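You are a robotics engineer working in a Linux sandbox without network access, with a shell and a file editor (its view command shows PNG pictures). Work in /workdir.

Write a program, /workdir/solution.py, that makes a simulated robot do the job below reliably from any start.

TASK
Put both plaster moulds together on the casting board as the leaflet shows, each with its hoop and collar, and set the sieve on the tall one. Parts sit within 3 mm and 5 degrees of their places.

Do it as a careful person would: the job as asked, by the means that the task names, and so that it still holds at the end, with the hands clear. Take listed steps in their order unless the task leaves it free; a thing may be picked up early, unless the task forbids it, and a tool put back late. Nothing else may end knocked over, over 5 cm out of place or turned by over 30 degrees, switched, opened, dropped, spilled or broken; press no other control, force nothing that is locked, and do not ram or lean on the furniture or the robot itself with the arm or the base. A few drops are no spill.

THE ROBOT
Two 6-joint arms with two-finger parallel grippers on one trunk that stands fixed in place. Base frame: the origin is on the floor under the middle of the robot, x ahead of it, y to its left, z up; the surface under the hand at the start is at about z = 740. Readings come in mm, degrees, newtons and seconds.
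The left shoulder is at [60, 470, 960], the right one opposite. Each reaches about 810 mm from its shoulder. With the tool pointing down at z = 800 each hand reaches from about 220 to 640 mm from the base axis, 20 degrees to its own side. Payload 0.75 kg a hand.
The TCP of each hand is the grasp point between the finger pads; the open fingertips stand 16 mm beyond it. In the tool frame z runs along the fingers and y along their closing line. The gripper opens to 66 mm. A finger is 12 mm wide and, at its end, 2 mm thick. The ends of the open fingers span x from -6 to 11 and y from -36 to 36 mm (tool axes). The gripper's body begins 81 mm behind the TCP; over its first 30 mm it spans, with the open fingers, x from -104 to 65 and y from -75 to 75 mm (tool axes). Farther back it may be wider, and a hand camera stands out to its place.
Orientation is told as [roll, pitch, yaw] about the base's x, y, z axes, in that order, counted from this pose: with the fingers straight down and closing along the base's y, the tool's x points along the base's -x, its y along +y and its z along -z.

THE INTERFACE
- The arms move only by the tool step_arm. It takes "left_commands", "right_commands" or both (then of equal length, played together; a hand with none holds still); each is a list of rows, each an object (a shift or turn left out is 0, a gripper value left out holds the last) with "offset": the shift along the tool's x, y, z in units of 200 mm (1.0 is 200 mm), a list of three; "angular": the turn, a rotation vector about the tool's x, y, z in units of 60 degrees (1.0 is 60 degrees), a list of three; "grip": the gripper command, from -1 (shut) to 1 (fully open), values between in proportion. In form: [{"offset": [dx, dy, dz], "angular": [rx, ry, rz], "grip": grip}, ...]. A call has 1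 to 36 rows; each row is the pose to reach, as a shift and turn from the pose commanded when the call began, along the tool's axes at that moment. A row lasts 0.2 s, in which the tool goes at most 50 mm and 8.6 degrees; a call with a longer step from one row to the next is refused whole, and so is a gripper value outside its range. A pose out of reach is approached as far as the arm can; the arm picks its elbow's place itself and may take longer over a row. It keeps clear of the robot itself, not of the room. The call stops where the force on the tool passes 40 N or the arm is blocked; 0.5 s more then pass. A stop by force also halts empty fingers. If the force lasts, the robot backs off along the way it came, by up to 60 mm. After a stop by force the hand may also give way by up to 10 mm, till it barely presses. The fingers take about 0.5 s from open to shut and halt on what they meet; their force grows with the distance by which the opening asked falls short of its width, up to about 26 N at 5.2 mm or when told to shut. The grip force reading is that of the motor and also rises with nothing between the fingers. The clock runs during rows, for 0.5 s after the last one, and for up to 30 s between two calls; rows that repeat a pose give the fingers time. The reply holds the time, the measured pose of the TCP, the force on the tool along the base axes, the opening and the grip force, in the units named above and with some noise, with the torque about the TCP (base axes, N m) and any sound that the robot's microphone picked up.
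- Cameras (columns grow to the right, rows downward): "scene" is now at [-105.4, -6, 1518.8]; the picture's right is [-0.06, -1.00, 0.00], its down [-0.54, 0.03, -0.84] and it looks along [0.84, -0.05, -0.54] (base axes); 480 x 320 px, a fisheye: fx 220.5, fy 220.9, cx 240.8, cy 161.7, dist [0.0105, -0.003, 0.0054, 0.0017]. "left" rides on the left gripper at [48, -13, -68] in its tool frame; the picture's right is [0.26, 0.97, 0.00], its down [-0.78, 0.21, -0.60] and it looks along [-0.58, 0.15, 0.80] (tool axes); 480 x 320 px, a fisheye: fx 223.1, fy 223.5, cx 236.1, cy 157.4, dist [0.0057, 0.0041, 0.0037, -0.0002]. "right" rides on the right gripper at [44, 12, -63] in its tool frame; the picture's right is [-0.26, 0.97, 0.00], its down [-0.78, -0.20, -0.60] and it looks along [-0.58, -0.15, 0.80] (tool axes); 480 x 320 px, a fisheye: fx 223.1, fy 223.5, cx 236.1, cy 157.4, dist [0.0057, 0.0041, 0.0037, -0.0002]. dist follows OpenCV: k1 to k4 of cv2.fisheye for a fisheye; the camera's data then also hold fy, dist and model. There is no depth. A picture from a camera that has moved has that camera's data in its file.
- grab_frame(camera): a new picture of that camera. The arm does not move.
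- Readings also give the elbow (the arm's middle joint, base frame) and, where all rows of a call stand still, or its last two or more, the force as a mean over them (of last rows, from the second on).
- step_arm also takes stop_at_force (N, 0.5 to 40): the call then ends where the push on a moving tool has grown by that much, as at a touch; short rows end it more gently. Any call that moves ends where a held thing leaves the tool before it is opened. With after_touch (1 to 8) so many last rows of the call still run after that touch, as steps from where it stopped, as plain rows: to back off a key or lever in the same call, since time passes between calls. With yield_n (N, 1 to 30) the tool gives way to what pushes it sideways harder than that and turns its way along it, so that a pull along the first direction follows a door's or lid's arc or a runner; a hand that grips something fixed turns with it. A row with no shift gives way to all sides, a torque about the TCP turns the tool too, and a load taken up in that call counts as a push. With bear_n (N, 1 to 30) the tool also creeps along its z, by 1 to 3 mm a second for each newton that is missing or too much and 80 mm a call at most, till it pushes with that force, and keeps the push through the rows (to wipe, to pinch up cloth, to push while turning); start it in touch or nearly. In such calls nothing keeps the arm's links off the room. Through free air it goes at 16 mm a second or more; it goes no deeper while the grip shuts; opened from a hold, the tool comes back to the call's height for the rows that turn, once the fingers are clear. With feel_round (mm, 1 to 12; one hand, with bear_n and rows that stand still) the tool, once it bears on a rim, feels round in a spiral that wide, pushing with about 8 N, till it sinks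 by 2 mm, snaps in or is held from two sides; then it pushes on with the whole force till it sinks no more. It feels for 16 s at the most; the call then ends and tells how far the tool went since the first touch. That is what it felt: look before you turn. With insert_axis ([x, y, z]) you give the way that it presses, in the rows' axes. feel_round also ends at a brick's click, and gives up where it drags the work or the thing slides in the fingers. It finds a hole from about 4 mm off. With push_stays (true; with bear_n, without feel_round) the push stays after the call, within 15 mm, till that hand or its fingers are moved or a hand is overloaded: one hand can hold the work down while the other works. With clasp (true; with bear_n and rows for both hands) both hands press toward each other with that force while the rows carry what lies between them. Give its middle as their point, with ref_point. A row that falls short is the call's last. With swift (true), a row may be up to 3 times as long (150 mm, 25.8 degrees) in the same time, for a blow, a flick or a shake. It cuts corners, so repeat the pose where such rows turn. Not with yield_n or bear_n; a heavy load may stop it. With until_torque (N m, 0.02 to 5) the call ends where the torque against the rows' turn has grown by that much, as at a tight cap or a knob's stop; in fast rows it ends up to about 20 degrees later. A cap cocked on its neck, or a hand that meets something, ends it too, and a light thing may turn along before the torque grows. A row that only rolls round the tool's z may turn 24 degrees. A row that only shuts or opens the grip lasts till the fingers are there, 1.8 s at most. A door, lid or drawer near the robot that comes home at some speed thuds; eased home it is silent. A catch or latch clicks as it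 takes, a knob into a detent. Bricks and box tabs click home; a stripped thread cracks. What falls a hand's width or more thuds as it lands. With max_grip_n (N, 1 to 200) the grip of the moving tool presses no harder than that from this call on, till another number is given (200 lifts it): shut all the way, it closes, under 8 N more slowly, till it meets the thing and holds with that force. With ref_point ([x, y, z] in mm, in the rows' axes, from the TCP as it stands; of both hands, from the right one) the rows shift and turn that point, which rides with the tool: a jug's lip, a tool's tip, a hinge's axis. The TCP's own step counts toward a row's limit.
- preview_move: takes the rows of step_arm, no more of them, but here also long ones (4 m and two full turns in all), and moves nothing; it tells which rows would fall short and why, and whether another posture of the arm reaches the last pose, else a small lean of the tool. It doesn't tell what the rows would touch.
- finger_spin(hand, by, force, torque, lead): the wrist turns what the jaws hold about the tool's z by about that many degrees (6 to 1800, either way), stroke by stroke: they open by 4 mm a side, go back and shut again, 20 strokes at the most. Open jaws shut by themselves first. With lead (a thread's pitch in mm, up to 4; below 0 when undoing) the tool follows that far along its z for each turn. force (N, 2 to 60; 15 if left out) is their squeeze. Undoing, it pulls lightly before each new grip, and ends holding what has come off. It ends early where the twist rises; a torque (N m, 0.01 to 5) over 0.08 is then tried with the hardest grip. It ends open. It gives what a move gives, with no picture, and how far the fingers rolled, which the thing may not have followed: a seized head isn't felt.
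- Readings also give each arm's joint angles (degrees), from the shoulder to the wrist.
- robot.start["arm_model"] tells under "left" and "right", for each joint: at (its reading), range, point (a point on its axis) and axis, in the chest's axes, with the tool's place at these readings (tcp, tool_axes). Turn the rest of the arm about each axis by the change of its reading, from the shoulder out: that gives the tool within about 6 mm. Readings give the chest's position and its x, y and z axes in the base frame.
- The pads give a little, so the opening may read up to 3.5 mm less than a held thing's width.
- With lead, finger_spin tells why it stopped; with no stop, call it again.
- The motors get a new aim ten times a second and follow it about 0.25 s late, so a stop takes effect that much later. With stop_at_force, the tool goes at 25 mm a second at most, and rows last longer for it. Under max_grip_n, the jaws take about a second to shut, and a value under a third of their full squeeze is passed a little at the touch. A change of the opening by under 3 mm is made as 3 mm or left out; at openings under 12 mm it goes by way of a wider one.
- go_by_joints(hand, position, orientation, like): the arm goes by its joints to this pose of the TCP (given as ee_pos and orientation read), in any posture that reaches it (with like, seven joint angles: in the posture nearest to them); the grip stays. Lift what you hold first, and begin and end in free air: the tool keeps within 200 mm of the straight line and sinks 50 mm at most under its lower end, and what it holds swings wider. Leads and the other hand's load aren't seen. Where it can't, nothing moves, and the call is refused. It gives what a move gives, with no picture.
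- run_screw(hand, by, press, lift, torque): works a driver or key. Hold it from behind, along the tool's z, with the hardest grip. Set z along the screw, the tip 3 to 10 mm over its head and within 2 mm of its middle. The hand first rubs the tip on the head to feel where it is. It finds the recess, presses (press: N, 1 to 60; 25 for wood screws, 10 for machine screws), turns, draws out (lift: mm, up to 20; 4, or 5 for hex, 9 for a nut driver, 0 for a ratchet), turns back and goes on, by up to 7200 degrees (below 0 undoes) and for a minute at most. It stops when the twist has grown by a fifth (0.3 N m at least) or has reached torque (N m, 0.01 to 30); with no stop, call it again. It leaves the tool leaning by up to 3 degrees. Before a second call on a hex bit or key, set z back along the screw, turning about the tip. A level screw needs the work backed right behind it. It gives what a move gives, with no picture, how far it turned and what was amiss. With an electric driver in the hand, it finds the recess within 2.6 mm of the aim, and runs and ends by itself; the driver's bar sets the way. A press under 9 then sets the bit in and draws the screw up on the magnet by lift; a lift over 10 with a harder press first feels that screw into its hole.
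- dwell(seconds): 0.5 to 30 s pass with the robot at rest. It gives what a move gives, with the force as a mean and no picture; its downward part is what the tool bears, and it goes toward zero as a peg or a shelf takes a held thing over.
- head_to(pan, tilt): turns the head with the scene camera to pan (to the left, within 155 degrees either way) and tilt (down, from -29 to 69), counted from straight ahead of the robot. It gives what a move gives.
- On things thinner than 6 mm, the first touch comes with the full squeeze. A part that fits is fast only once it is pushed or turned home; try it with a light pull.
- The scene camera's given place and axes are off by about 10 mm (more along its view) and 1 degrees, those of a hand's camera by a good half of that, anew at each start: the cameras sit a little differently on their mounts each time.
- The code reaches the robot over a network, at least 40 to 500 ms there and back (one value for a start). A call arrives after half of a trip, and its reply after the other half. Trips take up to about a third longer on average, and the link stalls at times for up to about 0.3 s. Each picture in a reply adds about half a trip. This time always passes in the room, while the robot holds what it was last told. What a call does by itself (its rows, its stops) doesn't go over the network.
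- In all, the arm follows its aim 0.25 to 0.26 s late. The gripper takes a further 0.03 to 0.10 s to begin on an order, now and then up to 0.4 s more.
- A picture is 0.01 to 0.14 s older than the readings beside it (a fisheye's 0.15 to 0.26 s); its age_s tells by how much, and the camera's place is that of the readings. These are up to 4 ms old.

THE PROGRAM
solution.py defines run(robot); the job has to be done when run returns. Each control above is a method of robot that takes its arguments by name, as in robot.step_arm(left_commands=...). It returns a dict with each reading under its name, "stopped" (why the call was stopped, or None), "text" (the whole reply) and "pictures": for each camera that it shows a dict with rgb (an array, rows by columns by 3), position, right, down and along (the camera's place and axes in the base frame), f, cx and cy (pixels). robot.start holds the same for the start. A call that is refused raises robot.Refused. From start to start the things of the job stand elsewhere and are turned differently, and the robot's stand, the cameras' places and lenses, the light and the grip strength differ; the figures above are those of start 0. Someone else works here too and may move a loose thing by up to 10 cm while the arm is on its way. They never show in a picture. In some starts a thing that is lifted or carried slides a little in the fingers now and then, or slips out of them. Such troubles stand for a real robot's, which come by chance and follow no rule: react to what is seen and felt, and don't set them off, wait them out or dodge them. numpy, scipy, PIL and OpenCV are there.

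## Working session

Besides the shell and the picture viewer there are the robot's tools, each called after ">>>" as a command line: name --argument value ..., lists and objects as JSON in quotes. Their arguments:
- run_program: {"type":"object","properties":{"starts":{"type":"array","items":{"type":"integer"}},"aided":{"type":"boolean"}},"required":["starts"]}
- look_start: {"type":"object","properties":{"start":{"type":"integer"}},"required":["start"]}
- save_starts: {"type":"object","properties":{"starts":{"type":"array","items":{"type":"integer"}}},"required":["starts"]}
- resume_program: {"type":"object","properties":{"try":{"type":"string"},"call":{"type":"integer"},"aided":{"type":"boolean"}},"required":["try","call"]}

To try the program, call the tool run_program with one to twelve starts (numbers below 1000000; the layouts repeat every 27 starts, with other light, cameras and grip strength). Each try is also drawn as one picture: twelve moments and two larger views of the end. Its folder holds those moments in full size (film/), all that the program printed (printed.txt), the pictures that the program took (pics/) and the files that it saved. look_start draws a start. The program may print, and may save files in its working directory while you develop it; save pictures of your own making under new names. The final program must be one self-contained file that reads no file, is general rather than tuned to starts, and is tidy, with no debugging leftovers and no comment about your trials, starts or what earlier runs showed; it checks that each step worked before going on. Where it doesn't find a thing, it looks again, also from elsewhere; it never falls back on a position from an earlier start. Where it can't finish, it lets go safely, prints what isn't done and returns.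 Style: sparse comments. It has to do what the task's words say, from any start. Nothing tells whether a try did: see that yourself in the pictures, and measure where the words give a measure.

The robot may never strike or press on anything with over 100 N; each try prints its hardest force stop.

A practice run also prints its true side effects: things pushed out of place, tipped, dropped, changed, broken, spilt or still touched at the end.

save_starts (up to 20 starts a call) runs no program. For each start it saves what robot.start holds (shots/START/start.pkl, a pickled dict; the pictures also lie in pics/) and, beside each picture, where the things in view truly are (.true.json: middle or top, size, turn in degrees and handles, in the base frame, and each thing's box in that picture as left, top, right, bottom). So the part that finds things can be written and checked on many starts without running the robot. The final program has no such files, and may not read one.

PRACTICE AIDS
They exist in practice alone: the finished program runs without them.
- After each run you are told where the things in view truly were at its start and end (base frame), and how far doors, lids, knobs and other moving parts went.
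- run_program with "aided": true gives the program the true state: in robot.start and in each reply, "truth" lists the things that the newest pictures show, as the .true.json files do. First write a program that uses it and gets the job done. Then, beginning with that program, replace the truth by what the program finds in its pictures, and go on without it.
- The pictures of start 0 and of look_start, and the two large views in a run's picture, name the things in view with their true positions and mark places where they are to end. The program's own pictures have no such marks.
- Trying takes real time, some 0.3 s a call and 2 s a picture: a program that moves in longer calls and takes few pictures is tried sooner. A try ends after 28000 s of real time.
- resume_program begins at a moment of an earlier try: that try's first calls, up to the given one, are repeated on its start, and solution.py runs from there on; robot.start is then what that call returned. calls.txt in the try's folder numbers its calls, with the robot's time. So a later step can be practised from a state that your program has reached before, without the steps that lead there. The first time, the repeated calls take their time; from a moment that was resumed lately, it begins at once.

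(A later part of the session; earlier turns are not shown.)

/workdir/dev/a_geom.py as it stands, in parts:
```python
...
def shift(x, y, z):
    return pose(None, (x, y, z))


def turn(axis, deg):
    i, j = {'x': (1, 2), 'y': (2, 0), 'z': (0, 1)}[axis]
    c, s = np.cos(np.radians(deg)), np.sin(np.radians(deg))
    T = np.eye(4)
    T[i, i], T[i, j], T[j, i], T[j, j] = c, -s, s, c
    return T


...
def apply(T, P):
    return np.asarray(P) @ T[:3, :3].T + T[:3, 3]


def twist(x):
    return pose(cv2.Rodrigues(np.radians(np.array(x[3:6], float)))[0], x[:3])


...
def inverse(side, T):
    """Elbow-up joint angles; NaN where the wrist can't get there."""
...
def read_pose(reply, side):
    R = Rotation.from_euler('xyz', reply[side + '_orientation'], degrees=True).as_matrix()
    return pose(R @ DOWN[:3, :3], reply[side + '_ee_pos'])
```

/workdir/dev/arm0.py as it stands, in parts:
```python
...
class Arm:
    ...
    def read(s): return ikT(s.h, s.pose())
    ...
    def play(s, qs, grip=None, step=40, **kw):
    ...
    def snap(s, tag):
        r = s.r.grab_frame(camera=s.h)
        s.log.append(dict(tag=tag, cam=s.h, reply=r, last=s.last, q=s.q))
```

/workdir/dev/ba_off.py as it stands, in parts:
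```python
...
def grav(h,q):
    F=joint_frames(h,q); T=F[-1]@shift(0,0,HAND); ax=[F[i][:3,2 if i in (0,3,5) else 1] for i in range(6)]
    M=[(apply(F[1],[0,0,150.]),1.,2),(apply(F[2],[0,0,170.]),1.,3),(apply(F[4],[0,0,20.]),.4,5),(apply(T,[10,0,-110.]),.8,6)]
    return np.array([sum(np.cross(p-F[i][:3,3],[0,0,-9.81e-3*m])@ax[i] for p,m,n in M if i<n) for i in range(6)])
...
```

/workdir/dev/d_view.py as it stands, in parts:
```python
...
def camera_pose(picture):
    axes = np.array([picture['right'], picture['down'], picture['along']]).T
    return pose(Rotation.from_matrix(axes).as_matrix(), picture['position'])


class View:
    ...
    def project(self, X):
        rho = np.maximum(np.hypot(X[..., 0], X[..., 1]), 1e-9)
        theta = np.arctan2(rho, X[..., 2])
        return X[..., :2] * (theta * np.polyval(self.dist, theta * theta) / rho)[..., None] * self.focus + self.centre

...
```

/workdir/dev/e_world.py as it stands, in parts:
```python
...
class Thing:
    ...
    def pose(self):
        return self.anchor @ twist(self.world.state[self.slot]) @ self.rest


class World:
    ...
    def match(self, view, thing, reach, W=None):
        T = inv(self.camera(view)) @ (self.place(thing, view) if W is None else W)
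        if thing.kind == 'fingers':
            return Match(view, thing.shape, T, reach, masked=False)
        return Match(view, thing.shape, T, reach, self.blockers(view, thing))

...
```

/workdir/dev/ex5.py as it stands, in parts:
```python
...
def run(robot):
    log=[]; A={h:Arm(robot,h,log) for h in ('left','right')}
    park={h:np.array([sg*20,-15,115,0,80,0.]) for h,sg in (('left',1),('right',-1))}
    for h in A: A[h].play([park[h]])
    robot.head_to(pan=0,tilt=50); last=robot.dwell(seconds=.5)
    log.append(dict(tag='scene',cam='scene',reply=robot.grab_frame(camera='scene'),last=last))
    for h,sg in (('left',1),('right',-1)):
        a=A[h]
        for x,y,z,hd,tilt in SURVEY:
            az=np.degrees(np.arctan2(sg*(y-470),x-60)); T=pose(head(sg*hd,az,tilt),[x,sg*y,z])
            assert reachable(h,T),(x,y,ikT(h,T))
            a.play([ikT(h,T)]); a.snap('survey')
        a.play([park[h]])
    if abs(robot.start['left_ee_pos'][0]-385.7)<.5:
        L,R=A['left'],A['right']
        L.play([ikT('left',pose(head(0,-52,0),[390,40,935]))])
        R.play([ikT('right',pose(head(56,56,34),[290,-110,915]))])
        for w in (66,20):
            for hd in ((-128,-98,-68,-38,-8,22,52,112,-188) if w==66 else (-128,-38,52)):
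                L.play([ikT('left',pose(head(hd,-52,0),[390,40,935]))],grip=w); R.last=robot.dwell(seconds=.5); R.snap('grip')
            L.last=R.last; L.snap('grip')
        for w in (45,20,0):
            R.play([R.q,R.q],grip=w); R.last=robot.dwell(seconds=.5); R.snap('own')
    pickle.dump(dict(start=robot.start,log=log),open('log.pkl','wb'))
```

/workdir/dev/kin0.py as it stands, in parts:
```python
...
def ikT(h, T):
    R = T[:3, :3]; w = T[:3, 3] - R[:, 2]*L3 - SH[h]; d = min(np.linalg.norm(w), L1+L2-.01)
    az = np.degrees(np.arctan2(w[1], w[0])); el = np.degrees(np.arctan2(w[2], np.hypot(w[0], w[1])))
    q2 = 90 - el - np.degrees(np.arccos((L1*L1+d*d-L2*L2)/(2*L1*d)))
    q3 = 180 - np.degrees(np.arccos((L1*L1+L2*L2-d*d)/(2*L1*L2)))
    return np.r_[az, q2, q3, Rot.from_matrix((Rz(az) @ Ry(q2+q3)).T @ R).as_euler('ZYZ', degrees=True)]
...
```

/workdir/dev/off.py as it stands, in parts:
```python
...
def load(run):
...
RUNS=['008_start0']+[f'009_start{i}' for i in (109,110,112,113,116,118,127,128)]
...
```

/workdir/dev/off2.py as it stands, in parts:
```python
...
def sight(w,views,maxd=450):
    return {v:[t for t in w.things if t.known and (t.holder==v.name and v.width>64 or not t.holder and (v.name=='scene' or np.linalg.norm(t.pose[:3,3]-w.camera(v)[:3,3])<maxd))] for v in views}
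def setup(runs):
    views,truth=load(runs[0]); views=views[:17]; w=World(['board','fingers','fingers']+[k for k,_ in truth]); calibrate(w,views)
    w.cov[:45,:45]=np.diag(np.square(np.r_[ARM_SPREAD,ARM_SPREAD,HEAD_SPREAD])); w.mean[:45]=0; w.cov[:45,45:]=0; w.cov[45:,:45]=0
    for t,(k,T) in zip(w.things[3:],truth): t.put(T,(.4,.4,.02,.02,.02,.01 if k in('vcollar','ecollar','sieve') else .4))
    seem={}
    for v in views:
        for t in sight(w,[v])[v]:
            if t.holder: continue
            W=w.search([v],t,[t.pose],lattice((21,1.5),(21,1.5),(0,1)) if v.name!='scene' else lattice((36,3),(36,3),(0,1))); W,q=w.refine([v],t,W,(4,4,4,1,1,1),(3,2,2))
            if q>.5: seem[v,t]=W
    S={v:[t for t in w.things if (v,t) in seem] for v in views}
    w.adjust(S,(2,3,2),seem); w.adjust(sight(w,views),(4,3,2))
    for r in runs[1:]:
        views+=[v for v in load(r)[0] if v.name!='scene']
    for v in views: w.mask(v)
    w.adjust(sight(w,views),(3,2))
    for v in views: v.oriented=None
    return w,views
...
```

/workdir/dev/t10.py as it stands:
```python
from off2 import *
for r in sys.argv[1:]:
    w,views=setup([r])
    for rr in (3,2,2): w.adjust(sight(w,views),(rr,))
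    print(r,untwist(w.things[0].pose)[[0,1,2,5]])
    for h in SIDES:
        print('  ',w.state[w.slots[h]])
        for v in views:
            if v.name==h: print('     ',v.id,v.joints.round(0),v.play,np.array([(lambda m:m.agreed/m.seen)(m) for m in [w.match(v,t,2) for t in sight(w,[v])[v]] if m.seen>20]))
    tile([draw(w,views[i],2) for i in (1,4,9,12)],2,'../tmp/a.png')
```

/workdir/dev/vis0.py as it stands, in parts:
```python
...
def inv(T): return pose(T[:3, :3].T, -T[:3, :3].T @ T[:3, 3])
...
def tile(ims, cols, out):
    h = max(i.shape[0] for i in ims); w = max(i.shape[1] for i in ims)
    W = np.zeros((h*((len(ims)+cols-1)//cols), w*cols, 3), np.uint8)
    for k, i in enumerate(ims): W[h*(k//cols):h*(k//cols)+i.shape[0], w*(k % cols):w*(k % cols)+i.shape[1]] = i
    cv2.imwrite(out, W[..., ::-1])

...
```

View /workdir/tmp/a.png

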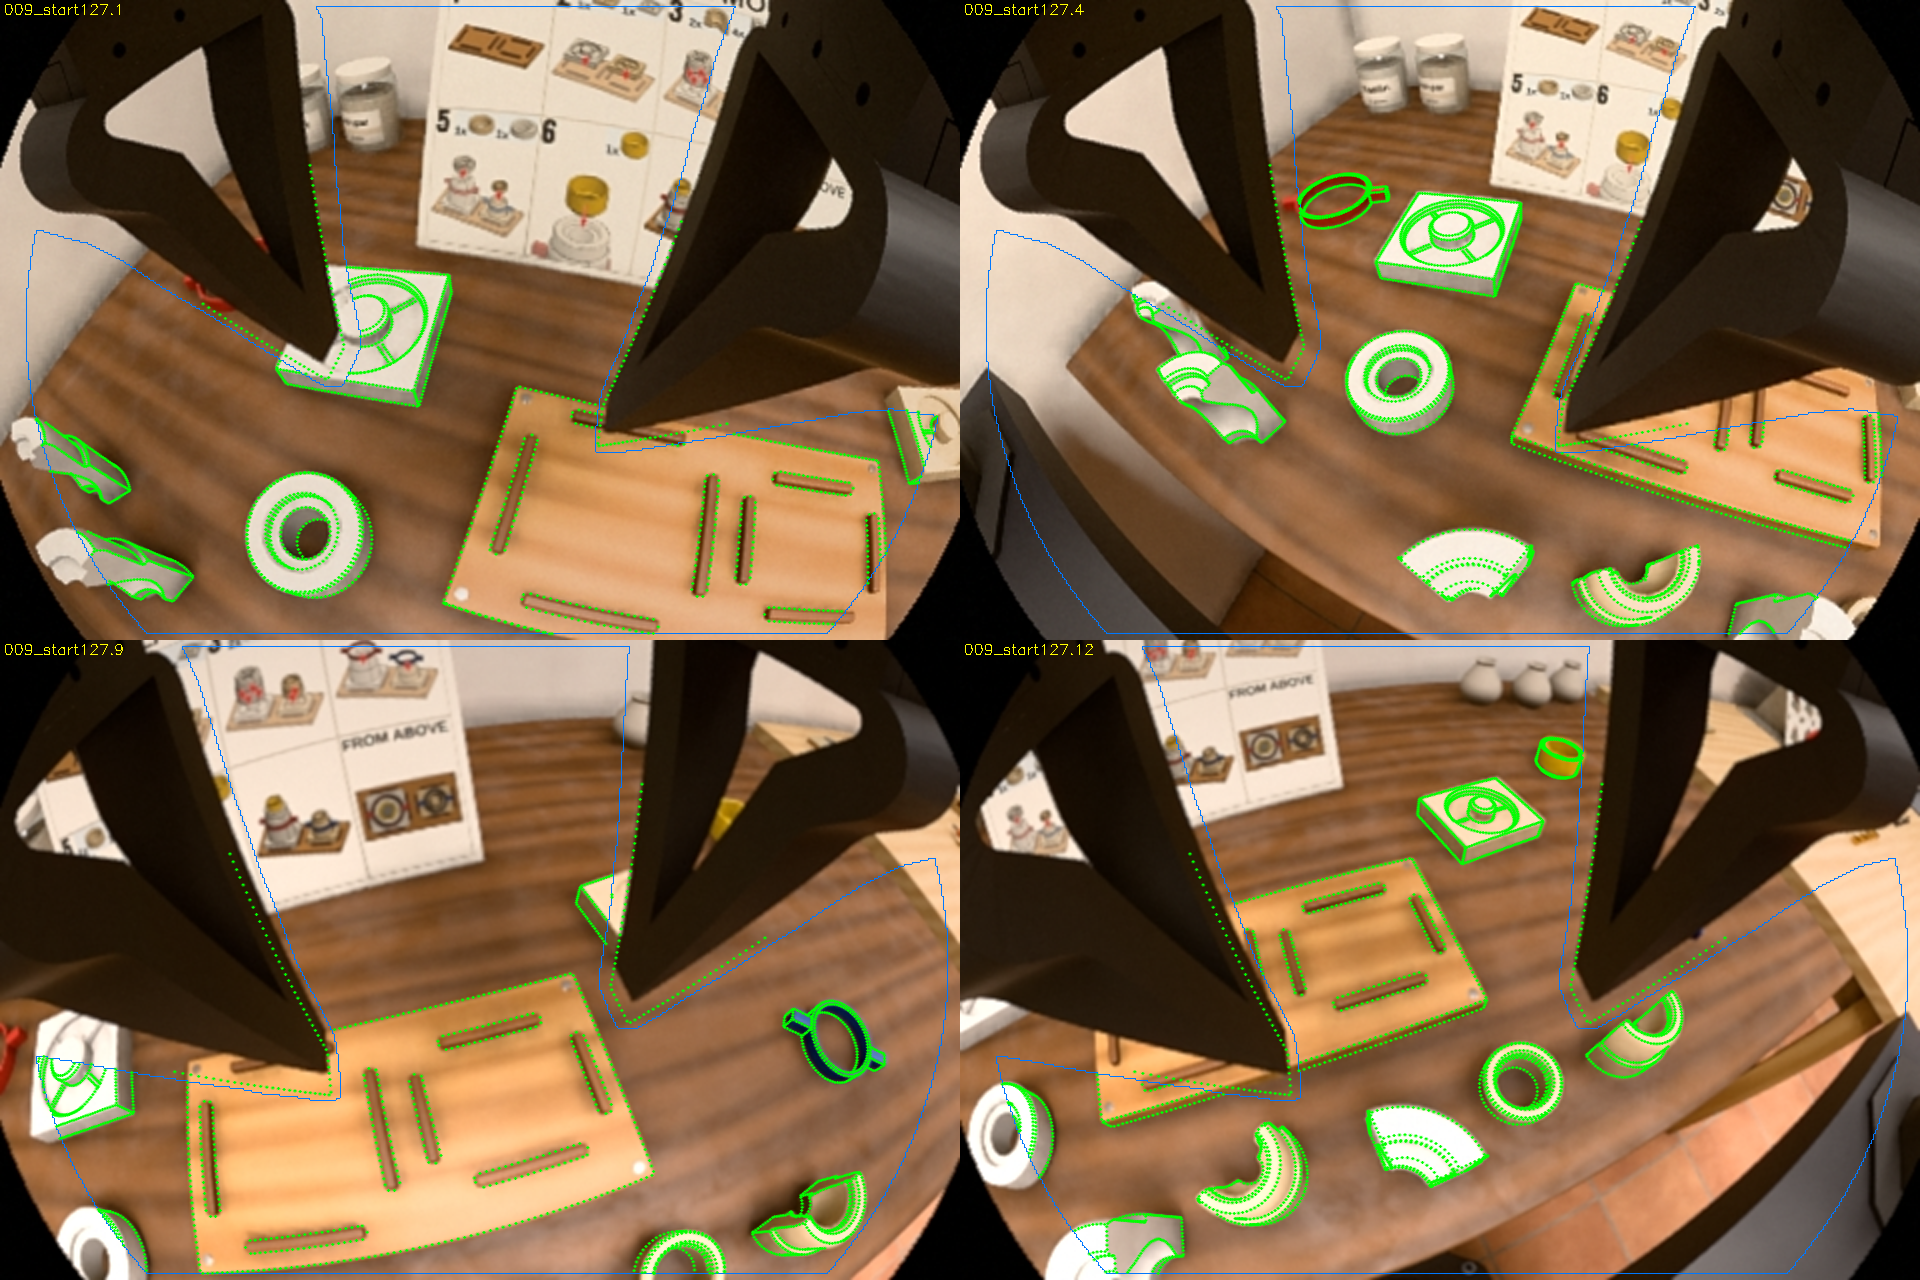

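```bash
cd /workdir/dev; python3 - <<'E'
s=open('off2.py').read()
s=s.replace("""    w.cov[:45,:45]=np.diag(np.square(np.r_[ARM_SPREAD,ARM_SPREAD,HEAD_SPREAD])); w.mean[:45]=0; w.cov[:45,45:]=0; w.cov[45:,:45]=0
""","")
s=s.replace("t.holder==v.name and v.width>64 or not","t.holder==v.name and v.width>64 and v.id.split('.')[1] in ('1','9') or not")
open('off2.py','w').write(s)
E
python3 t10.py 009_start112 009_start127 009_start113
```

```text
q [0.78 0.91 0.8  0.81 0.9  0.92 0.8  0.8  0.91] board [530.46 -50.78   0.64] [0.81 0.83 0.84 0.92 0.81 0.8  0.93]
009_start112 [525.26 -49.72 740.     0.08]
   [ 0.51 -0.12 -0.6  -1.59  0.76  2.26 -5.17  3.97 -4.2   0.27  0.26  0.17 -0.47  1.07 -3.83]
      009_start112.1 [-45.  52.  35.  -0.  95. -45.] [ 0.03 -0.08  0.03 -0.    0.07  0.08] [0.83 0.97 0.56 0.61 0.74 0.54 0.77]
      009_start112.2 [-37.  30.  77.   0.  64.  53.] [ 0.05  0.08 -0.09 -0.09 -0.13 -0.06] [0.83 0.73 0.71 0.79]
      009_start112.3 [-42.  46.  50.   0.  63. 117.] [ 0.01 -0.    0.   -0.02 -0.01 -0.07] [0.91 0.64 0.68 0.69]
      009_start112.4 [-56.  35.  61.  -0.  91. -66.] [-0.04 -0.06 -0.1   0.09 -0.07  0.16] [0.86 0.78 0.7  0.74]
      009_start112.5 [-32.  45.  49.   0.  72. -47.] [-0.09  0.03  0.09  0.01  0.1   0.03] [0.89 0.77 0.74 0.76]
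      009_start112.6 [-15.   6. 101.  -0.  84. -25.] [ 0.03 -0.01 -0.09  0.03 -0.1  -0.03] [0.62 0.46 0.72]
      009_start112.7 [-6. 35. 64.  0. 82. -6.] [-0.05 -0.06  0.14 -0.04  0.18 -0.05] [0.63 0.49 0.87]
      009_start112.8 [12. 28. 75.  0. 78. 92.] [ 0.06  0.11  0.01  0.02 -0.04 -0.07] [0.62 0.84]
   [ 1.35  0.25 -0.62 -4.71 -0.81  2.98  1.45  1.82  3.44 -0.24 -0.18  0.73 -6.5   4.82 -2.87]
      009_start112.9 [45. 52. 34.  0. 95. 45.] [-0.18  0.01  0.01 -0.1  -0.05 -0.09] [0.81 0.97 0.8  0.7  0.76 0.72]
      009_start112.10 [ 37.  30.  77.  -0.  64. -53.] [-0.02  0.07  0.01  0.13  0.07  0.26] [0.81 0.64 0.86 0.82]
      009_start112.11 [  43.   47.   49.   -0.   63. -117.] [-0.09  0.02  0.12  0.01  0.08 -0.07] [0.93 0.77 0.79 0.74]
      009_start112.12 [56. 35. 61. -0. 91. 66.] [ 0.07  0.24  0.   -0.07 -0.19 -0.2 ] [0.82 0.76 0.83 0.87 0.76 0.71]
      009_start112.13 [32. 45. 50.  0. 72. 47.] [ 0.14 -0.1   0.04  0.04  0.15  0.03] [0.96 0.74 0.85 0.74]
      009_start112.14 [ 15.   6. 102.  -0.  83.  25.] [ 0.01 -0.07 -0.21 -0.03 -0.2   0.02] [0.79 0.87 0.79 0.78 0.75 0.72]
      009_start112.15 [ 6. 36. 63.  0. 82.  6.] [ 0.09 -0.15  0.16 -0.01  0.25 -0.05] [0.79 0.77 0.71]
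      009_start112.16 [-12.  29.  75.  -0.  79. -92.] [-0.02 -0.01 -0.12  0.04 -0.11  0.1 ] [0.78 0.63 0.7 ]
q [0.81 0.89 0.95 0.87 0.91 0.9  0.95 0.85 0.96] board [475.24 -50.69  -0.33] [0.84 0.95 0.87 0.92 0.86 0.85 0.96]
009_start127 [475.46 -50.02 740.     0.07]
   [-1.11  0.06 -1.17  3.52  0.06 -3.54 -5.99  0.06 -4.37  0.43  0.49 -0.13 -5.18 -3.41 -5.74]
      009_start127.1 [-45.  52.  35.  -0.  94. -45.] [ 0.07  0.09  0.03  0.16 -0.08  0.24] [0.96 0.95 0.72 0.85 0.75]
      009_start127.2 [-37.  30.  77.  -0.  64.  53.] [ 0.17  0.06 -0.07 -0.14 -0.07 -0.34] [0.86 0.78 0.6  0.74]
      009_start127.3 [-42.  46.  50.  -0.  63. 118.] [ 0.2   0.    0.07 -0.11  0.08 -0.31] [0.92 0.73 0.69 0.73 0.77]
      009_start127.4 [-56.  35.  61.  -0.  91. -65.] [-0.17  0.15 -0.01  0.33 -0.18  0.52] [0.84 0.77 0.5  0.83 0.74 0.71]
      009_start127.5 [-32.  45.  50.  -0.  72. -47.] [-0.31 -0.09  0.25 -0.1   0.38  0.02] [0.51 0.7  0.82 0.68]
      009_start127.6 [-15.   6. 101.   0.  84. -25.] [-0.02  0.01 -0.46 -0.04 -0.5  -0.09] [0.53 0.6  0.61 0.71]
      009_start127.7 [-6. 35. 64.  0. 82. -6.] [-0.08 -0.2   0.35 -0.12  0.53  0.08] [0.61 0.75]
      009_start127.8 [12. 29. 75.  0. 79. 92.] [ 0.13 -0.03 -0.17  0.02 -0.16 -0.12] [0.78]
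   [-0.63 -0.67 -0.54  2.58  2.34 -0.17 -1.7  -0.47  1.99  0.37 -0.02  0.08  6.53 -1.38 -7.08]
      009_start127.9 [45. 51. 35.  0. 94. 45.] [-0.46 -0.14 -0.03 -0.32  0.02 -0.25] [0.93 0.95 0.57 0.57 0.75 0.66 0.63]
      009_start127.10 [ 36.  30.  77.  -0.  63. -53.] [-0.18  0.09 -0.07  0.32 -0.01  0.56] [0.85 0.57 0.65 0.69]
      009_start127.11 [  42.   47.   49.    0.   63. -118.] [-0.35 -0.11  0.16  0.33  0.21  0.59] [0.93 0.56 0.63 0.64]
      009_start127.12 [56. 35. 61. -0. 91. 66.] [ 0.33  0.17 -0.25 -0.28 -0.48 -0.74] [0.78 0.66 0.5  0.64 0.58 0.6  0.6 ]
      009_start127.13 [32. 45. 49. -0. 72. 47.] [ 0.52 -0.03  0.23  0.19  0.36 -0.05] [0.92 0.75 0.82]
      009_start127.14 [ 15.   6. 101.   0.  83.  25.] [ 0.15  0.01 -0.27 -0.1  -0.34 -0.13] [0.64 0.63 0.8  0.64]
      009_start127.15 [ 6. 35. 64.  0. 82.  7.] [ 0.1  -0.07  0.31 -0.02  0.42 -0.08] [0.79 0.64 0.64]
      009_start127.16 [-12.  29.  75.  -0.  79. -92.] [-0.11  0.08 -0.09 -0.12 -0.17  0.09] [0.63 0.84]
q [0.75 0.9  0.84 0.76 0.94 0.89 0.78 0.69 0.87] board [573.83  -5.02  -0.67] [0.79 0.86 0.78 0.96 0.79 0.7  0.88]
009_start113 [574.71  -0.06 740.     0.03]
   [ 0.46 -0.12 -0.12 -1.02 -0.58  1.    3.18 -1.84  1.95  0.33  0.62  0.01 -3.36  0.1  -2.04]
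      009_start113.1 [-45.  52.  35.  -0.  94. -45.] [ 0.02 -0.06  0.02  0.    0.04  0.07] [0.86 0.95 0.66 0.72 0.76 0.72 0.73 0.72 0.75]
      009_start113.2 [-37.  30.  77.   0.  64.  53.] [ 0.07  0.02  0.02  0.04  0.01 -0.01] [0.78 0.77 0.68 0.73 0.57 0.76]
      009_start113.3 [-42.  47.  50.   0.  63. 117.] [ 0.09 -0.01  0.04  0.06  0.04  0.03] [0.95 0.68 0.67 0.79 0.69]
      009_start113.4 [-56.  35.  61.   0.  91. -66.] [-0.03  0.06 -0.04  0.03 -0.06  0.07] [0.72 0.75 0.63 0.65 0.68]
      009_start113.5 [-32.  45.  49.  -0.  72. -47.] [-0.09  0.01  0.03 -0.02  0.04 -0.07] [0.95 0.81 0.78 0.74 0.68]
      009_start113.6 [-14.   6. 102.  -0.  83. -25.] [-0.03 -0.06 -0.12 -0.05 -0.1   0.  ] [0.65 0.71 0.8  0.71]
      009_start113.7 [-6. 35. 64.  0. 82. -6.] [-0.04 -0.02  0.12 -0.05  0.12 -0.03] [0.74 0.68 0.79 0.68 0.73]
      009_start113.8 [12. 29. 75.  0. 79. 92.] [ 0.03  0.07 -0.06 -0.01 -0.1  -0.07] [0.71 0.78 0.69]
   [-0.41  0.12 -0.69  0.92  2.37  2.53  4.3  -2.97  7.5   0.45 -0.12  0.37  4.15 -0.5  -2.24]
      009_start113.9 [45. 52. 35.  0. 94. 45.] [-0.03 -0.04 -0.02 -0.05  0.01 -0.09] [0.78 0.94 0.72 0.64 0.56 0.62 0.65]
      009_start113.10 [ 37.  30.  77.  -0.  64. -53.] [-0.08  0.05  0.    0.08 -0.04 -0.01] [0.7  0.61 0.68 0.69 0.61]
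      009_start113.11 [  42.   47.   50.   -0.   63. -117.] [-0.16 -0.07  0.12  0.11  0.14  0.21] [0.88 0.72 0.66 0.59]
      009_start113.12 [56. 35. 61.  0. 91. 65.] [ 0.02  0.06 -0.14 -0.09 -0.2  -0.15] [0.77 0.72 0.59 0.63]
      009_start113.13 [32. 44. 51. -0. 71. 47.] [ 0.24 -0.05  0.03  0.13  0.12  0.08] [0.89 0.66 0.7  0.63 0.59 0.57]
      009_start113.14 [ 14.   6. 101.  -0.  84.  24.] [ 0.04 -0.   -0.2  -0.08 -0.22 -0.03] [0.75 0.61]
      009_start113.15 [ 6. 35. 64. -0. 82.  6.] [ 0.1  -0.08  0.17  0.06  0.26 -0.02] [0.69 0.81 0.57 0.73 0.7 ]
      009_start113.16 [-12.  28.  75.  -0.  79. -92.] [-0.12  0.13  0.03 -0.17 -0.07  0.02] [0.79 0.43 0.61]
```

```bash
cd /workdir/dev; cat > t12.py <<'E'
from off2 import *
import ba_off as B
import parts_par
from multiprocessing import Pool
def rich(w,views,sig,lens_sig,sd=.08,its=5):
    """re-solve using fixed matches and a richer model"""
    NC=len(B.SIG); out={}
    things=[t for t in w.things if not t.holder]
    hv=[v for v in views if v.name!='scene']
    prev={}
    for v in hv:
        v.cam=v.name; v.q=v.joints; v.tau=B.grav(v.name,v.q); p=prev.get(v.name,np.array([20 if v.name=='left' else -20,-15,115,0,80,0.])); v.dir=np.clip(v.q-p,-1,1); prev[v.name]=v.q; v.d=v.play.copy()
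    cal={h:np.zeros(NC+5) for h in SIDES}
    for h in SIDES: cal[h][:15]=w.state[w.slots[h]]
    def cam(v,c,d):
        q=v.q+c[:6]+d+np.r_[0,c[19:23],0]*(v.tau-[0,9,4.5,0,0,0])+c[23:29]*v.dir+c[29:35]*(v.q-[0,40,80,0,60,0])/100
        T=shift(*SHOULDER[v.cam])@twist([*c[12:17],0])
        for axis,a,l in zip('zyyzyz',q,(0,0,UPPER+c[17],FORE+c[18],0,0)): T=T@shift(0,0,l)@turn(axis,a)
        T=T@shift(0,0,HAND); return T,T@v.mount@twist(c[6:12])
    S=sight(w,hv); M={v:[(t,m) for t in S[v] for m in [w.match(v,t,2)] if m.seen>8] for v in hv}
    P0={t:t.pose.copy() for t in w.things}; X={t:np.zeros(6) for t in things}
    def res(v,c,d,X):
        T,C=cam(v,c,d); R=[]
        for t,m in M[v]:
            W=T@P0[t] if t.holder else P0[t]@twist(X[t])
            uv=v.project(apply(inv(C)@W,m.points))-v.centre; rr=(uv**2).sum(1,keepdims=True)/223**2
            uv=uv*(1+c[NC]/100+c[NC+3]/100*rr)*[1,1+c[NC+4]/100]+c[NC+1:NC+3]+v.centre
            R.append(((uv-m.spots)*m.normals).sum(1)*np.sqrt(m.weights))
        return np.concatenate(R)
    n=NC+5; o={h:i*n for i,h in enumerate(SIDES)}; ot={t:2*n+6*i for i,t in enumerate(things)}; ov={v:2*n+6*len(things)+6*i for i,v in enumerate(hv)}; N=2*n+6*len(things)+6*len(hv)
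    s=np.r_[sig,lens_sig]
    for it in range(its):
        H=np.zeros((N,N)); g=np.zeros(N); cost=0
        for v in hv:
            c=cal[v.cam]; r=res(v,c,v.d,X); J=[]; ix=[]; cost+=r@r
            for i in np.flatnonzero(s>2e-3): J.append((res(v,c+1e-3*np.eye(n)[i],v.d,X)-r)/1e-3); ix.append(o[v.cam]+i)
            for i in range(6): J.append((res(v,c,v.d+1e-3*np.eye(6)[i],X)-r)/1e-3); ix.append(ov[v]+i)
            for t,m in M[v]:
                if not t.holder:
                    for i in (0,1,5): J.append((res(v,c,v.d,{**X,t:X[t]+1e-3*np.eye(6)[i]})-r)/1e-3); ix.append(ot[t]+i)
            J=np.array(J).T; H[np.ix_(ix,ix)]+=J.T@J; g[ix]+=J.T@r
        ps=np.r_[s,s,np.tile([.6,.6,1,1,1,1],len(things)),np.full(6*len(hv),sd)]; x=np.concatenate([cal[h] for h in SIDES]+[X[t] for t in things]+[v.d for v in hv])
        H+=np.diag(1/ps**2); g+=x/ps**2; Cov=np.linalg.inv(H); st=-Cov@g
        for h in SIDES: cal[h]+=st[o[h]:o[h]+n]
        for t in things: X[t]+=st[ot[t]:ot[t]+6]
        for v in hv: v.d=v.d+st[ov[v]:ov[v]+6]
    txt=f'  cost {cost:.0f} prior {(x**2/ps**2).sum():.0f} play '+' '.join(f'{np.std([v.d for v in hv if v.cam==h],0).mean():.3f}' for h in SIDES)
    for h in SIDES: txt+='\n     '+' '.join(f'{a}={c:.2f}({e:.2f})' for a,c,e in list(zip(B.NAMES+['f','cx','cy','k','fy'],cal[h],np.sqrt(np.diag(Cov))[o[h]:]))[12:] if e>2e-3)
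    return txt
def job(r):
    w,views=setup([r]); T=[r]
    base=np.r_[ARM_SPREAD,np.full(20,1e-3)]; off=np.full(5,1e-3)
    def wi(*ix):
        s=base.copy()
        for i,a in ix: s[i]=a
        return s
    for name,sg,ls in (('none',base,off),('lens',base,[2,4,4,1,.5]),('tilt',wi((slice(15,17),1)),off),('links',wi((slice(17,19),5)),off),('sag',wi((slice(19,23),[.3,.3,2,2])),off),('play',wi((slice(23,29),.5)),off),('gain',wi((slice(29,35),2)),off)):
        T.append(name+rich(w,views,sg,np.array(ls,float),its=3))
    return '\n'.join(T)
if __name__=='__main__':
    for t in Pool(2).map(job,sys.argv[1:]): print(t)
E
OMP_NUM_THREADS=1 OPENBLAS_NUM_THREADS=1 python3 t12.py 009_start127 009_start112 2>&1 | tail -50
```

```text
q [0.78 0.91 0.8  0.81 0.9  0.92 0.8  0.8  0.91] board [530.46 -50.78   0.64] [0.81 0.83 0.84 0.92 0.81 0.8  0.93]
q [0.81 0.89 0.95 0.87 0.91 0.9  0.95 0.85 0.96] board [475.24 -50.69  -0.33] [0.84 0.95 0.87 0.92 0.86 0.85 0.96]
009_start127
none  cost 1230 prior 953 play 0.201 0.258
     bx=-5.40(0.75) by=-3.34(0.55) bz=-5.08(1.19)
     bx=6.53(0.70) by=-1.59(0.60) bz=-6.72(1.18)
lens  cost 1215 prior 945 play 0.201 0.257
     bx=-5.48(0.77) by=-3.37(0.56) bz=-4.99(1.19) f=0.09(0.13) cx=-0.07(0.57) cy=-0.06(0.44) k=-0.11(0.06) fy=0.02(0.06)
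     bx=5.58(0.75) by=-1.47(0.62) bz=-6.47(1.20) f=0.47(0.15) cx=0.15(0.60) cy=-0.22(0.45) k=-0.24(0.07) fy=0.08(0.06)
tilt  cost 1227 prior 933 play 0.194 0.256
     bx=-4.70(0.77) by=-2.53(0.59) bz=-5.16(1.19) brx=0.26(0.13) bry=-0.29(0.14)
     bx=6.41(0.71) by=-1.11(0.63) bz=-6.73(1.18) brx=-0.20(0.14) bry=0.38(0.14)
links  cost 1162 prior 830 play 0.189 0.239
     bx=-4.15(0.86) by=-6.77(0.68) bz=1.57(1.40) L1=-6.75(0.75) L2=-1.21(0.93)
     bx=7.63(0.81) by=1.88(0.72) bz=0.79(1.41) L1=-7.64(0.76) L2=-1.08(0.87)
sag  cost 1176 prior 726 play 0.174 0.212
     bx=-6.58(0.82) by=-4.24(0.58) bz=-4.66(1.26) sag1=-0.03(0.03) sag2=0.80(0.23) sag3=5.37(0.87) sag4=1.28(0.32)
     bx=3.56(0.77) by=-0.78(0.62) bz=-4.04(1.27) sag1=-0.08(0.03) sag2=0.72(0.23) sag3=9.24(0.87) sag4=1.92(0.31)
play  cost 1090 prior 341 play 0.121 0.134
     bx=-5.23(0.86) by=-2.37(0.62) bz=-1.32(1.30) pl0=-0.14(0.04) pl1=-0.29(0.04) pl2=-0.49(0.06) pl3=0.28(0.44) pl4=-0.27(0.05) pl5=-0.43(0.05)
     bx=4.28(0.79) by=-3.41(0.66) bz=-1.12(1.28) pl0=-0.37(0.04) pl1=-0.38(0.04) pl2=-0.50(0.05) pl3=0.22(0.25) pl4=-0.28(0.04) pl5=-0.69(0.05)
gain  cost 1118 prior 392 play 0.127 0.164
     bx=-5.14(0.93) by=-7.06(0.68) bz=-1.09(1.37) g0=0.26(0.22) g1=-2.63(0.37) g2=-3.75(0.31) g3=-0.07(2.00) g4=-1.15(0.37) g5=-0.63(0.06)
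     bx=2.23(0.85) by=0.28(0.70) bz=-1.66(1.38) g0=-0.86(0.21) g1=-3.41(0.38) g2=-2.84(0.31) g3=-0.32(2.00) g4=-2.17(0.36) g5=-1.05(0.06)
009_start112
none  cost 1029 prior 159 play 0.069 0.110
     bx=-0.47(0.74) by=1.04(0.57) bz=-3.93(1.16)
     bx=-6.39(0.71) by=4.50(0.57) bz=-2.50(1.16)
lens  cost 1021 prior 157 play 0.070 0.108
     bx=-0.65(0.77) by=1.14(0.59) bz=-3.69(1.17) f=0.30(0.14) cx=-0.19(0.66) cy=0.03(0.44) k=-0.12(0.07) fy=-0.02(0.06)
     bx=-6.41(0.73) by=4.29(0.58) bz=-2.24(1.17) f=0.14(0.11) cx=-0.57(0.57) cy=-0.31(0.47) k=0.01(0.06) fy=-0.11(0.06)
tilt  cost 1023 prior 148 play 0.067 0.105
     bx=-0.59(0.76) by=0.75(0.60) bz=-3.91(1.16) brx=0.01(0.13) bry=0.20(0.14)
     bx=-5.65(0.73) by=4.03(0.59) bz=-2.76(1.16) brx=-0.45(0.13) bry=0.03(0.13)
links  cost 1010 prior 129 play 0.062 0.100
     bx=0.33(0.89) by=-0.44(0.68) bz=-0.45(1.41) L1=-3.32(0.76) L2=-0.40(0.88)
     bx=-4.91(0.84) by=6.70(0.69) bz=0.75(1.39) L1=-3.22(0.73) L2=-2.08(0.88)
sag  cost 1027 prior 128 play 0.062 0.092
     bx=-0.71(0.80) by=0.86(0.58) bz=-3.20(1.27) sag1=-0.04(0.03) sag2=0.44(0.23) sag3=1.35(0.87) sag4=-0.21(0.32)
     bx=-6.97(0.77) by=4.98(0.59) bz=-2.42(1.25) sag1=0.00(0.03) sag2=0.26(0.23) sag3=2.49(0.82) sag4=0.85(0.31)
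play  cost 1004 prior 72 play 0.048 0.066
     bx=0.04(0.82) by=0.76(0.62) bz=-1.65(1.29) pl0=-0.02(0.04) pl1=-0.14(0.04) pl2=-0.25(0.06) pl3=-0.18(0.34) pl4=0.03(0.05) pl5=-0.12(0.05)
     bx=-6.79(0.80) by=3.87(0.63) bz=-0.06(1.27) pl0=-0.12(0.04) pl1=-0.17(0.04) pl2=-0.22(0.06) pl3=-0.08(0.16) pl4=-0.16(0.05) pl5=-0.18(0.05)
gain  cost 1018 prior 100 play 0.054 0.085
     bx=-0.41(0.86) by=0.19(0.63) bz=-1.28(1.39) g0=0.03(0.20) g1=-1.27(0.39) g2=-1.22(0.31) g3=-0.06(2.00) g4=0.48(0.36) g5=-0.18(0.06)
     bx=-6.79(0.85) by=5.74(0.68) bz=-1.00(1.36) g0=-0.14(0.20) g1=-0.94(0.37) g2=-1.41(0.31) g3=0.06(1.99) g4=-1.13(0.35) g5=-0.18(0.06)
```

```bash
cd /workdir/dev; cat > t13.py <<'E'
from off import *
for r in RUNS:
    D=pickle.load(open(f'/workdir/runs/{r}/log.pkl','rb'))
    l=D['log'][2]; p=l['reply']['pictures']['left']
    print(r,[ (round(l['last']['time'],2)) for l in D['log'][:4]],{k:v for k,v in p.items() if k in('age_s','time')},l['reply']['text'][:150])
    print('    ',np.array([inverse(l['cam'],camera_pose(l['reply']['pictures'][l['cam']])@inv(inv(read_pose(D['start'],l['cam']))@camera_pose(D['start']['pictures'][l['cam']])))-inverse(l['cam'],read_pose(l['last'],l['cam'])) for l in D['log'][1:17]]).std(0))
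E
python3 t13.py; head -20 ../runs/009_start127/calls.txt;  head -20 ../runs/008_start0/calls.txt
```

```text
008_start0 [9.3, 13.5, 16.8, 19.7] {'age_s': 0.209} taken
     [0.09 0.15 0.24 0.04 0.11 0.17]
009_start109 [11.3, 15.9, 19.4, 22.3] {'age_s': 0.204} taken
     [0.07 0.18 0.28 0.07 0.12 0.17]
009_start110 [12.0, 16.9, 20.8, 24.0] {'age_s': 0.236} taken
     [0.07 0.18 0.32 0.05 0.17 0.1 ]
009_start112 [11.7, 16.3, 19.6, 22.4] {'age_s': 0.204} taken
     [0.08 0.18 0.3  0.08 0.17 0.11]
009_start113 [11.3, 15.7, 19.1, 21.9] {'age_s': 0.181} taken
     [0.09 0.13 0.21 0.04 0.09 0.12]
009_start116 [12.1, 17.1, 20.9, 24.4] {'age_s': 0.233} taken
     [0.13 0.16 0.2  0.07 0.15 0.15]
009_start118 [12.2, 16.8, 20.7, 23.6] {'age_s': 0.228} taken
     [0.06 0.15 0.27 0.06 0.17 0.17]
009_start127 [10.9, 15.0, 18.1, 20.5] {'age_s': 0.17} taken
     [0.07 0.08 0.13 0.04 0.08 0.13]
009_start128 [12.1, 16.7, 20.4, 23.4] {'age_s': 0.234} taken
     [0.07 0.15 0.23 0.1  0.15 0.17]
1 0.8 s go_by_joints
2 1.6 s go_by_joints
3 4.5 s step_arm
4 8.6 s step_arm
5 9.8 s head_to
6 10.9 s dwell
7 10.9 s grab_frame
8 15.0 s step_arm
9 15.1 s grab_frame
10 18.1 s step_arm
11 18.1 s grab_frame
12 20.5 s step_arm
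13 20.6 s grab_frame
14 25.4 s step_arm
15 26.2 s step_arm
16 26.3 s grab_frame
17 28.2 s step_arm
18 28.3 s grab_frame
19 30.7 s step_arm
20 30.7 s grab_frame
1 0.8 s go_by_joints
2 1.7 s go_by_joints
3 4.8 s step_arm
4 6.8 s step_arm
5 8.1 s head_to
6 9.3 s dwell
7 9.4 s grab_frame
8 13.5 s step_arm
9 13.6 s grab_frame
10 16.8 s step_arm
11 16.9 s grab_frame
12 19.7 s step_arm
13 19.8 s grab_frame
14 24.8 s step_arm
15 25.7 s step_arm
16 25.8 s grab_frame
17 27.9 s step_arm
18 28.0 s grab_frame
19 30.5 s step_arm
20 30.6 s grab_frame
```

```bash
cd /workdir/dev; python3 - <<'E'
s=open('ex5.py').read()
s=s.replace("a.play([ikT(h,T)]); a.snap('survey')","a.play([ikT(h,T)]); a.last=robot.dwell(seconds=1.0); a.snap('survey')")
s=s[:s.index("    if abs(robot.start")]+"    pickle.dump(dict(start=robot.start,log=log),open('log.pkl','wb'))\n"
open('ex6.py','w').write(s)
E
cat base0.py vis0.py kin0.py arm0.py ex6.py | grep -v "^from base0\|^from vis0\|^from kin0" > ../solution.py
```

```text
(no output)
```

>>> run_program --starts '[127,112,113,101]' --aided true

```text
start 127: the program ran to its end; ended at 91 s after 59 calls; force stops 0; side effects: none; picture: runs/010_start127/film.png
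truly, at the start (base frame, mm): vase mould foot middle [575.0, 240.0, 756.0], turned -82.0 degrees; vase mould quarter middle [350.0, 411.0, 790.0], turned 99.0 degrees; vase mould quarter middle [314.0, 304.0, 790.0], turned 119.0 degrees; vase mould quarter middle [295.0, 87.0, 790.0], turned 120.0 degrees; vase mould quarter middle [306.0, -109.0, 790.0], turned 47.0 degrees; red hoop middle [604.0, 423.0, 748.0], turned -65.0 degrees; vase mould collar middle [403.0, 201.0, 755.0], turned 93.0 degrees; yellow slip sieve middle [686.0, -467.0, 757.0], turned 40.0 degrees; egg cup mould foot middle [597.0, -300.0, 756.0], turned -80.0 degrees; egg cup mould half middle [317.0, -13.0, 770.0], turned -59.0 degrees; egg cup mould half middle [311.0, -299.0, 770.0], turned -85.0 degrees; blue hoop middle [425.0, -421.0, 748.0], turned -133.0 degrees; egg cup mould collar middle [326.0, -198.0, 752.0], turned 95.0 degrees
truly, at the end (base frame, mm): vase mould foot middle [575.0, 240.0, 756.0], turned -82.0 degrees; vase mould quarter middle [350.0, 411.0, 790.0], turned 99.0 degrees; vase mould quarter middle [314.0, 304.0, 790.0], turned 119.0 degrees; vase mould quarter middle [295.0, 87.0, 790.0], turned 120.0 degrees; vase mould quarter middle [306.0, -109.0, 790.0], turned 47.0 degrees; red hoop middle [604.0, 423.0, 748.0], turned -65.0 degrees; vase mould collar middle [403.0, 201.0, 755.0], turned 93.0 degrees; yellow slip sieve middle [686.0, -467.0, 757.0], turned 40.0 degrees; egg cup mould foot middle [597.0, -300.0, 756.0], turned -80.0 degrees; egg cup mould half middle [317.0, -13.0, 770.0], turned -59.0 degrees; egg cup mould half middle [311.0, -299.0, 770.0], turned -85.0 degrees; blue hoop middle [425.0, -421.0, 748.0], turned -133.0 degrees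; egg cup mould collar middle [326.0, -198.0, 752.0], turned 95.0 degrees

start 112: the program ran to its end; ended at 99 s after 59 calls; force stops 0; side effects: none; picture: runs/010_start112/film.png
truly, at the start (base frame, mm): vase mould foot middle [611.0, 233.0, 756.0], turned 171.0 degrees; vase mould quarter middle [469.0, 411.0, 790.0], turned 135.0 degrees; vase mould quarter middle [377.0, 430.0, 790.0], turned 152.0 degrees; vase mould quarter middle [370.0, -161.0, 790.0], turned 86.0 degrees; vase mould quarter middle [376.0, 37.0, 790.0], turned -26.0 degrees; red hoop middle [635.0, 430.0, 748.0], turned -46.0 degrees; vase mould collar middle [418.0, 204.0, 755.0], turned 70.0 degrees; yellow slip sieve middle [364.0, -440.0, 757.0], turned -148.0 degrees; egg cup mould foot middle [619.0, -332.0, 756.0], turned -70.0 degrees; egg cup mould half middle [437.0, -286.0, 770.0], turned -47.0 degrees; egg cup mould half middle [335.0, -263.0, 770.0], turned 92.0 degrees; blue hoop middle [680.0, -497.0, 748.0], turned -159.0 degrees; egg cup mould collar middle [508.0, -377.0, 752.0], turned 169.0 degrees
truly, at the end (base frame, mm): vase mould foot middle [611.0, 233.0, 756.0], turned 171.0 degrees; vase mould quarter middle [469.0, 411.0, 790.0], turned 135.0 degrees; vase mould quarter middle [377.0, 430.0, 790.0], turned 152.0 degrees; vase mould quarter middle [370.0, -161.0, 790.0], turned 86.0 degrees; vase mould quarter middle [376.0, 37.0, 790.0], turned -26.0 degrees; red hoop middle [635.0, 430.0, 748.0], turned -46.0 degrees; vase mould collar middle [418.0, 204.0, 755.0], turned 70.0 degrees; yellow slip sieve middle [364.0, -440.0, 757.0], turned -148.0 degrees; egg cup mould foot middle [619.0, -332.0, 756.0], turned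 -70.0 degrees; egg cup mould half middle [437.0, -286.0, 770.0], turned -47.0 degrees; egg cup mould half middle [335.0, -263.0, 770.0], turned 92.0 degrees; blue hoop middle [680.0, -497.0, 748.0], turned -159.0 degrees; egg cup mould collar middle [508.0, -377.0, 752.0], turned 169.0 degrees

start 113: the program ran to its end; ended at 100 s after 59 calls; force stops 0; side effects: none; picture: runs/010_start113/film.png
truly, at the start (base frame, mm): vase mould foot middle [648.0, 292.0, 756.0], turned -69.0 degrees; vase mould quarter middle [494.0, 474.0, 790.0], turned -107.0 degrees; vase mould quarter middle [484.0, 227.0, 790.0], turned 89.0 degrees; vase mould quarter middle [430.0, 94.0, 790.0], turned -62.0 degrees; vase mould quarter middle [399.0, 231.0, 790.0], turned -58.0 degrees; red hoop middle [622.0, 511.0, 748.0], turned -129.0 degrees; vase mould collar middle [442.0, 341.0, 755.0], turned -24.0 degrees; yellow slip sieve middle [437.0, -429.0, 757.0], turned 145.0 degrees; egg cup mould foot middle [666.0, -240.0, 756.0], turned -161.0 degrees; egg cup mould half middle [427.0, -42.0, 770.0], turned -95.0 degrees; egg cup mould half middle [459.0, -329.0, 770.0], turned 143.0 degrees; blue hoop middle [675.0, -409.0, 748.0], turned -60.0 degrees; egg cup mould collar middle [462.0, -226.0, 752.0], turned 138.0 degrees
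truly, at the end (base frame, mm): vase mould foot middle [648.0, 292.0, 756.0], turned -69.0 degrees; vase mould quarter middle [494.0, 474.0, 790.0], turned -107.0 degrees; vase mould quarter middle [484.0, 227.0, 790.0], turned 89.0 degrees; vase mould quarter middle [430.0, 94.0, 790.0], turned -62.0 degrees; vase mould quarter middle [399.0, 231.0, 790.0], turned -58.0 degrees; red hoop middle [622.0, 511.0, 748.0], turned -129.0 degrees; vase mould collar middle [442.0, 341.0, 755.0], turned -24.0 degrees; yellow slip sieve middle [437.0, -429.0, 757.0], turned 145.0 degrees; egg cup mould foot middle [666.0, -240.0, 756.0], turned -161.0 degrees; egg cup mould half middle [427.0, -42.0, 770.0], turned -95.0 degrees; egg cup mould half middle [459.0, -329.0, 770.0], turned 143.0 degrees; blue hoop middle [675.0, -409.0, 748.0], turned -60.0 degrees; egg cup mould collar middle [462.0, -226.0, 752.0], turned 138.0 degrees

start 101: the program ran to its end; ended at 107 s after 59 calls; force stops 0; side effects: none; picture: runs/010_start101/film.png
truly, at the start (base frame, mm): vase mould foot middle [531.0, 226.0, 756.0], turned 36.0 degrees; vase mould quarter middle [403.0, 435.0, 790.0], turned -107.0 degrees; vase mould quarter middle [382.0, 320.0, 790.0], turned -174.0 degrees; vase mould quarter middle [305.0, 70.0, 790.0], turned 107.0 degrees; vase mould quarter middle [364.0, -59.0, 790.0], turned -133.0 degrees; red hoop middle [545.0, 464.0, 748.0], turned -4.0 degrees; vase mould collar middle [347.0, 212.0, 755.0], turned 3.0 degrees; yellow slip sieve middle [316.0, -457.0, 757.0], turned 10.0 degrees; egg cup mould foot middle [575.0, -323.0, 756.0], turned -76.0 degrees; egg cup mould half middle [309.0, -188.0, 770.0], turned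 -68.0 degrees; egg cup mould half middle [396.0, -334.0, 770.0], turned 131.0 degrees; blue hoop middle [494.0, -443.0, 748.0], turned -173.0 degrees; egg cup mould collar middle [627.0, -153.0, 752.0], turned 125.0 degrees; leaflet middle [798.0, -99.0, 873.0], turned -94.0 degrees
truly, at the end (base frame, mm): vase mould foot middle [531.0, 226.0, 756.0], turned 36.0 degrees; vase mould quarter middle [403.0, 435.0, 790.0], turned -107.0 degrees; vase mould quarter middle [382.0, 320.0, 790.0], turned -174.0 degrees; vase mould quarter middle [305.0, 70.0, 790.0], turned 107.0 degrees; vase mould quarter middle [364.0, -59.0, 790.0], turned -133.0 degrees; red hoop middle [545.0, 464.0, 748.0], turned -4.0 degrees; vase mould collar middle [347.0, 212.0, 755.0], turned 3.0 degrees; yellow slip sieve middle [316.0, -457.0, 757.0], turned 10.0 degrees; egg cup mould foot middle [575.0, -323.0, 756.0], turned -76.0 degrees; egg cup mould half middle [309.0, -188.0, 770.0], turned -68.0 degrees; egg cup mould half middle [396.0, -334.0, 770.0], turned 131.0 degrees; blue hoop middle [494.0, -443.0, 748.0], turned -173.0 degrees; egg cup mould collar middle [627.0, -153.0, 752.0], turned 125.0 degrees
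```

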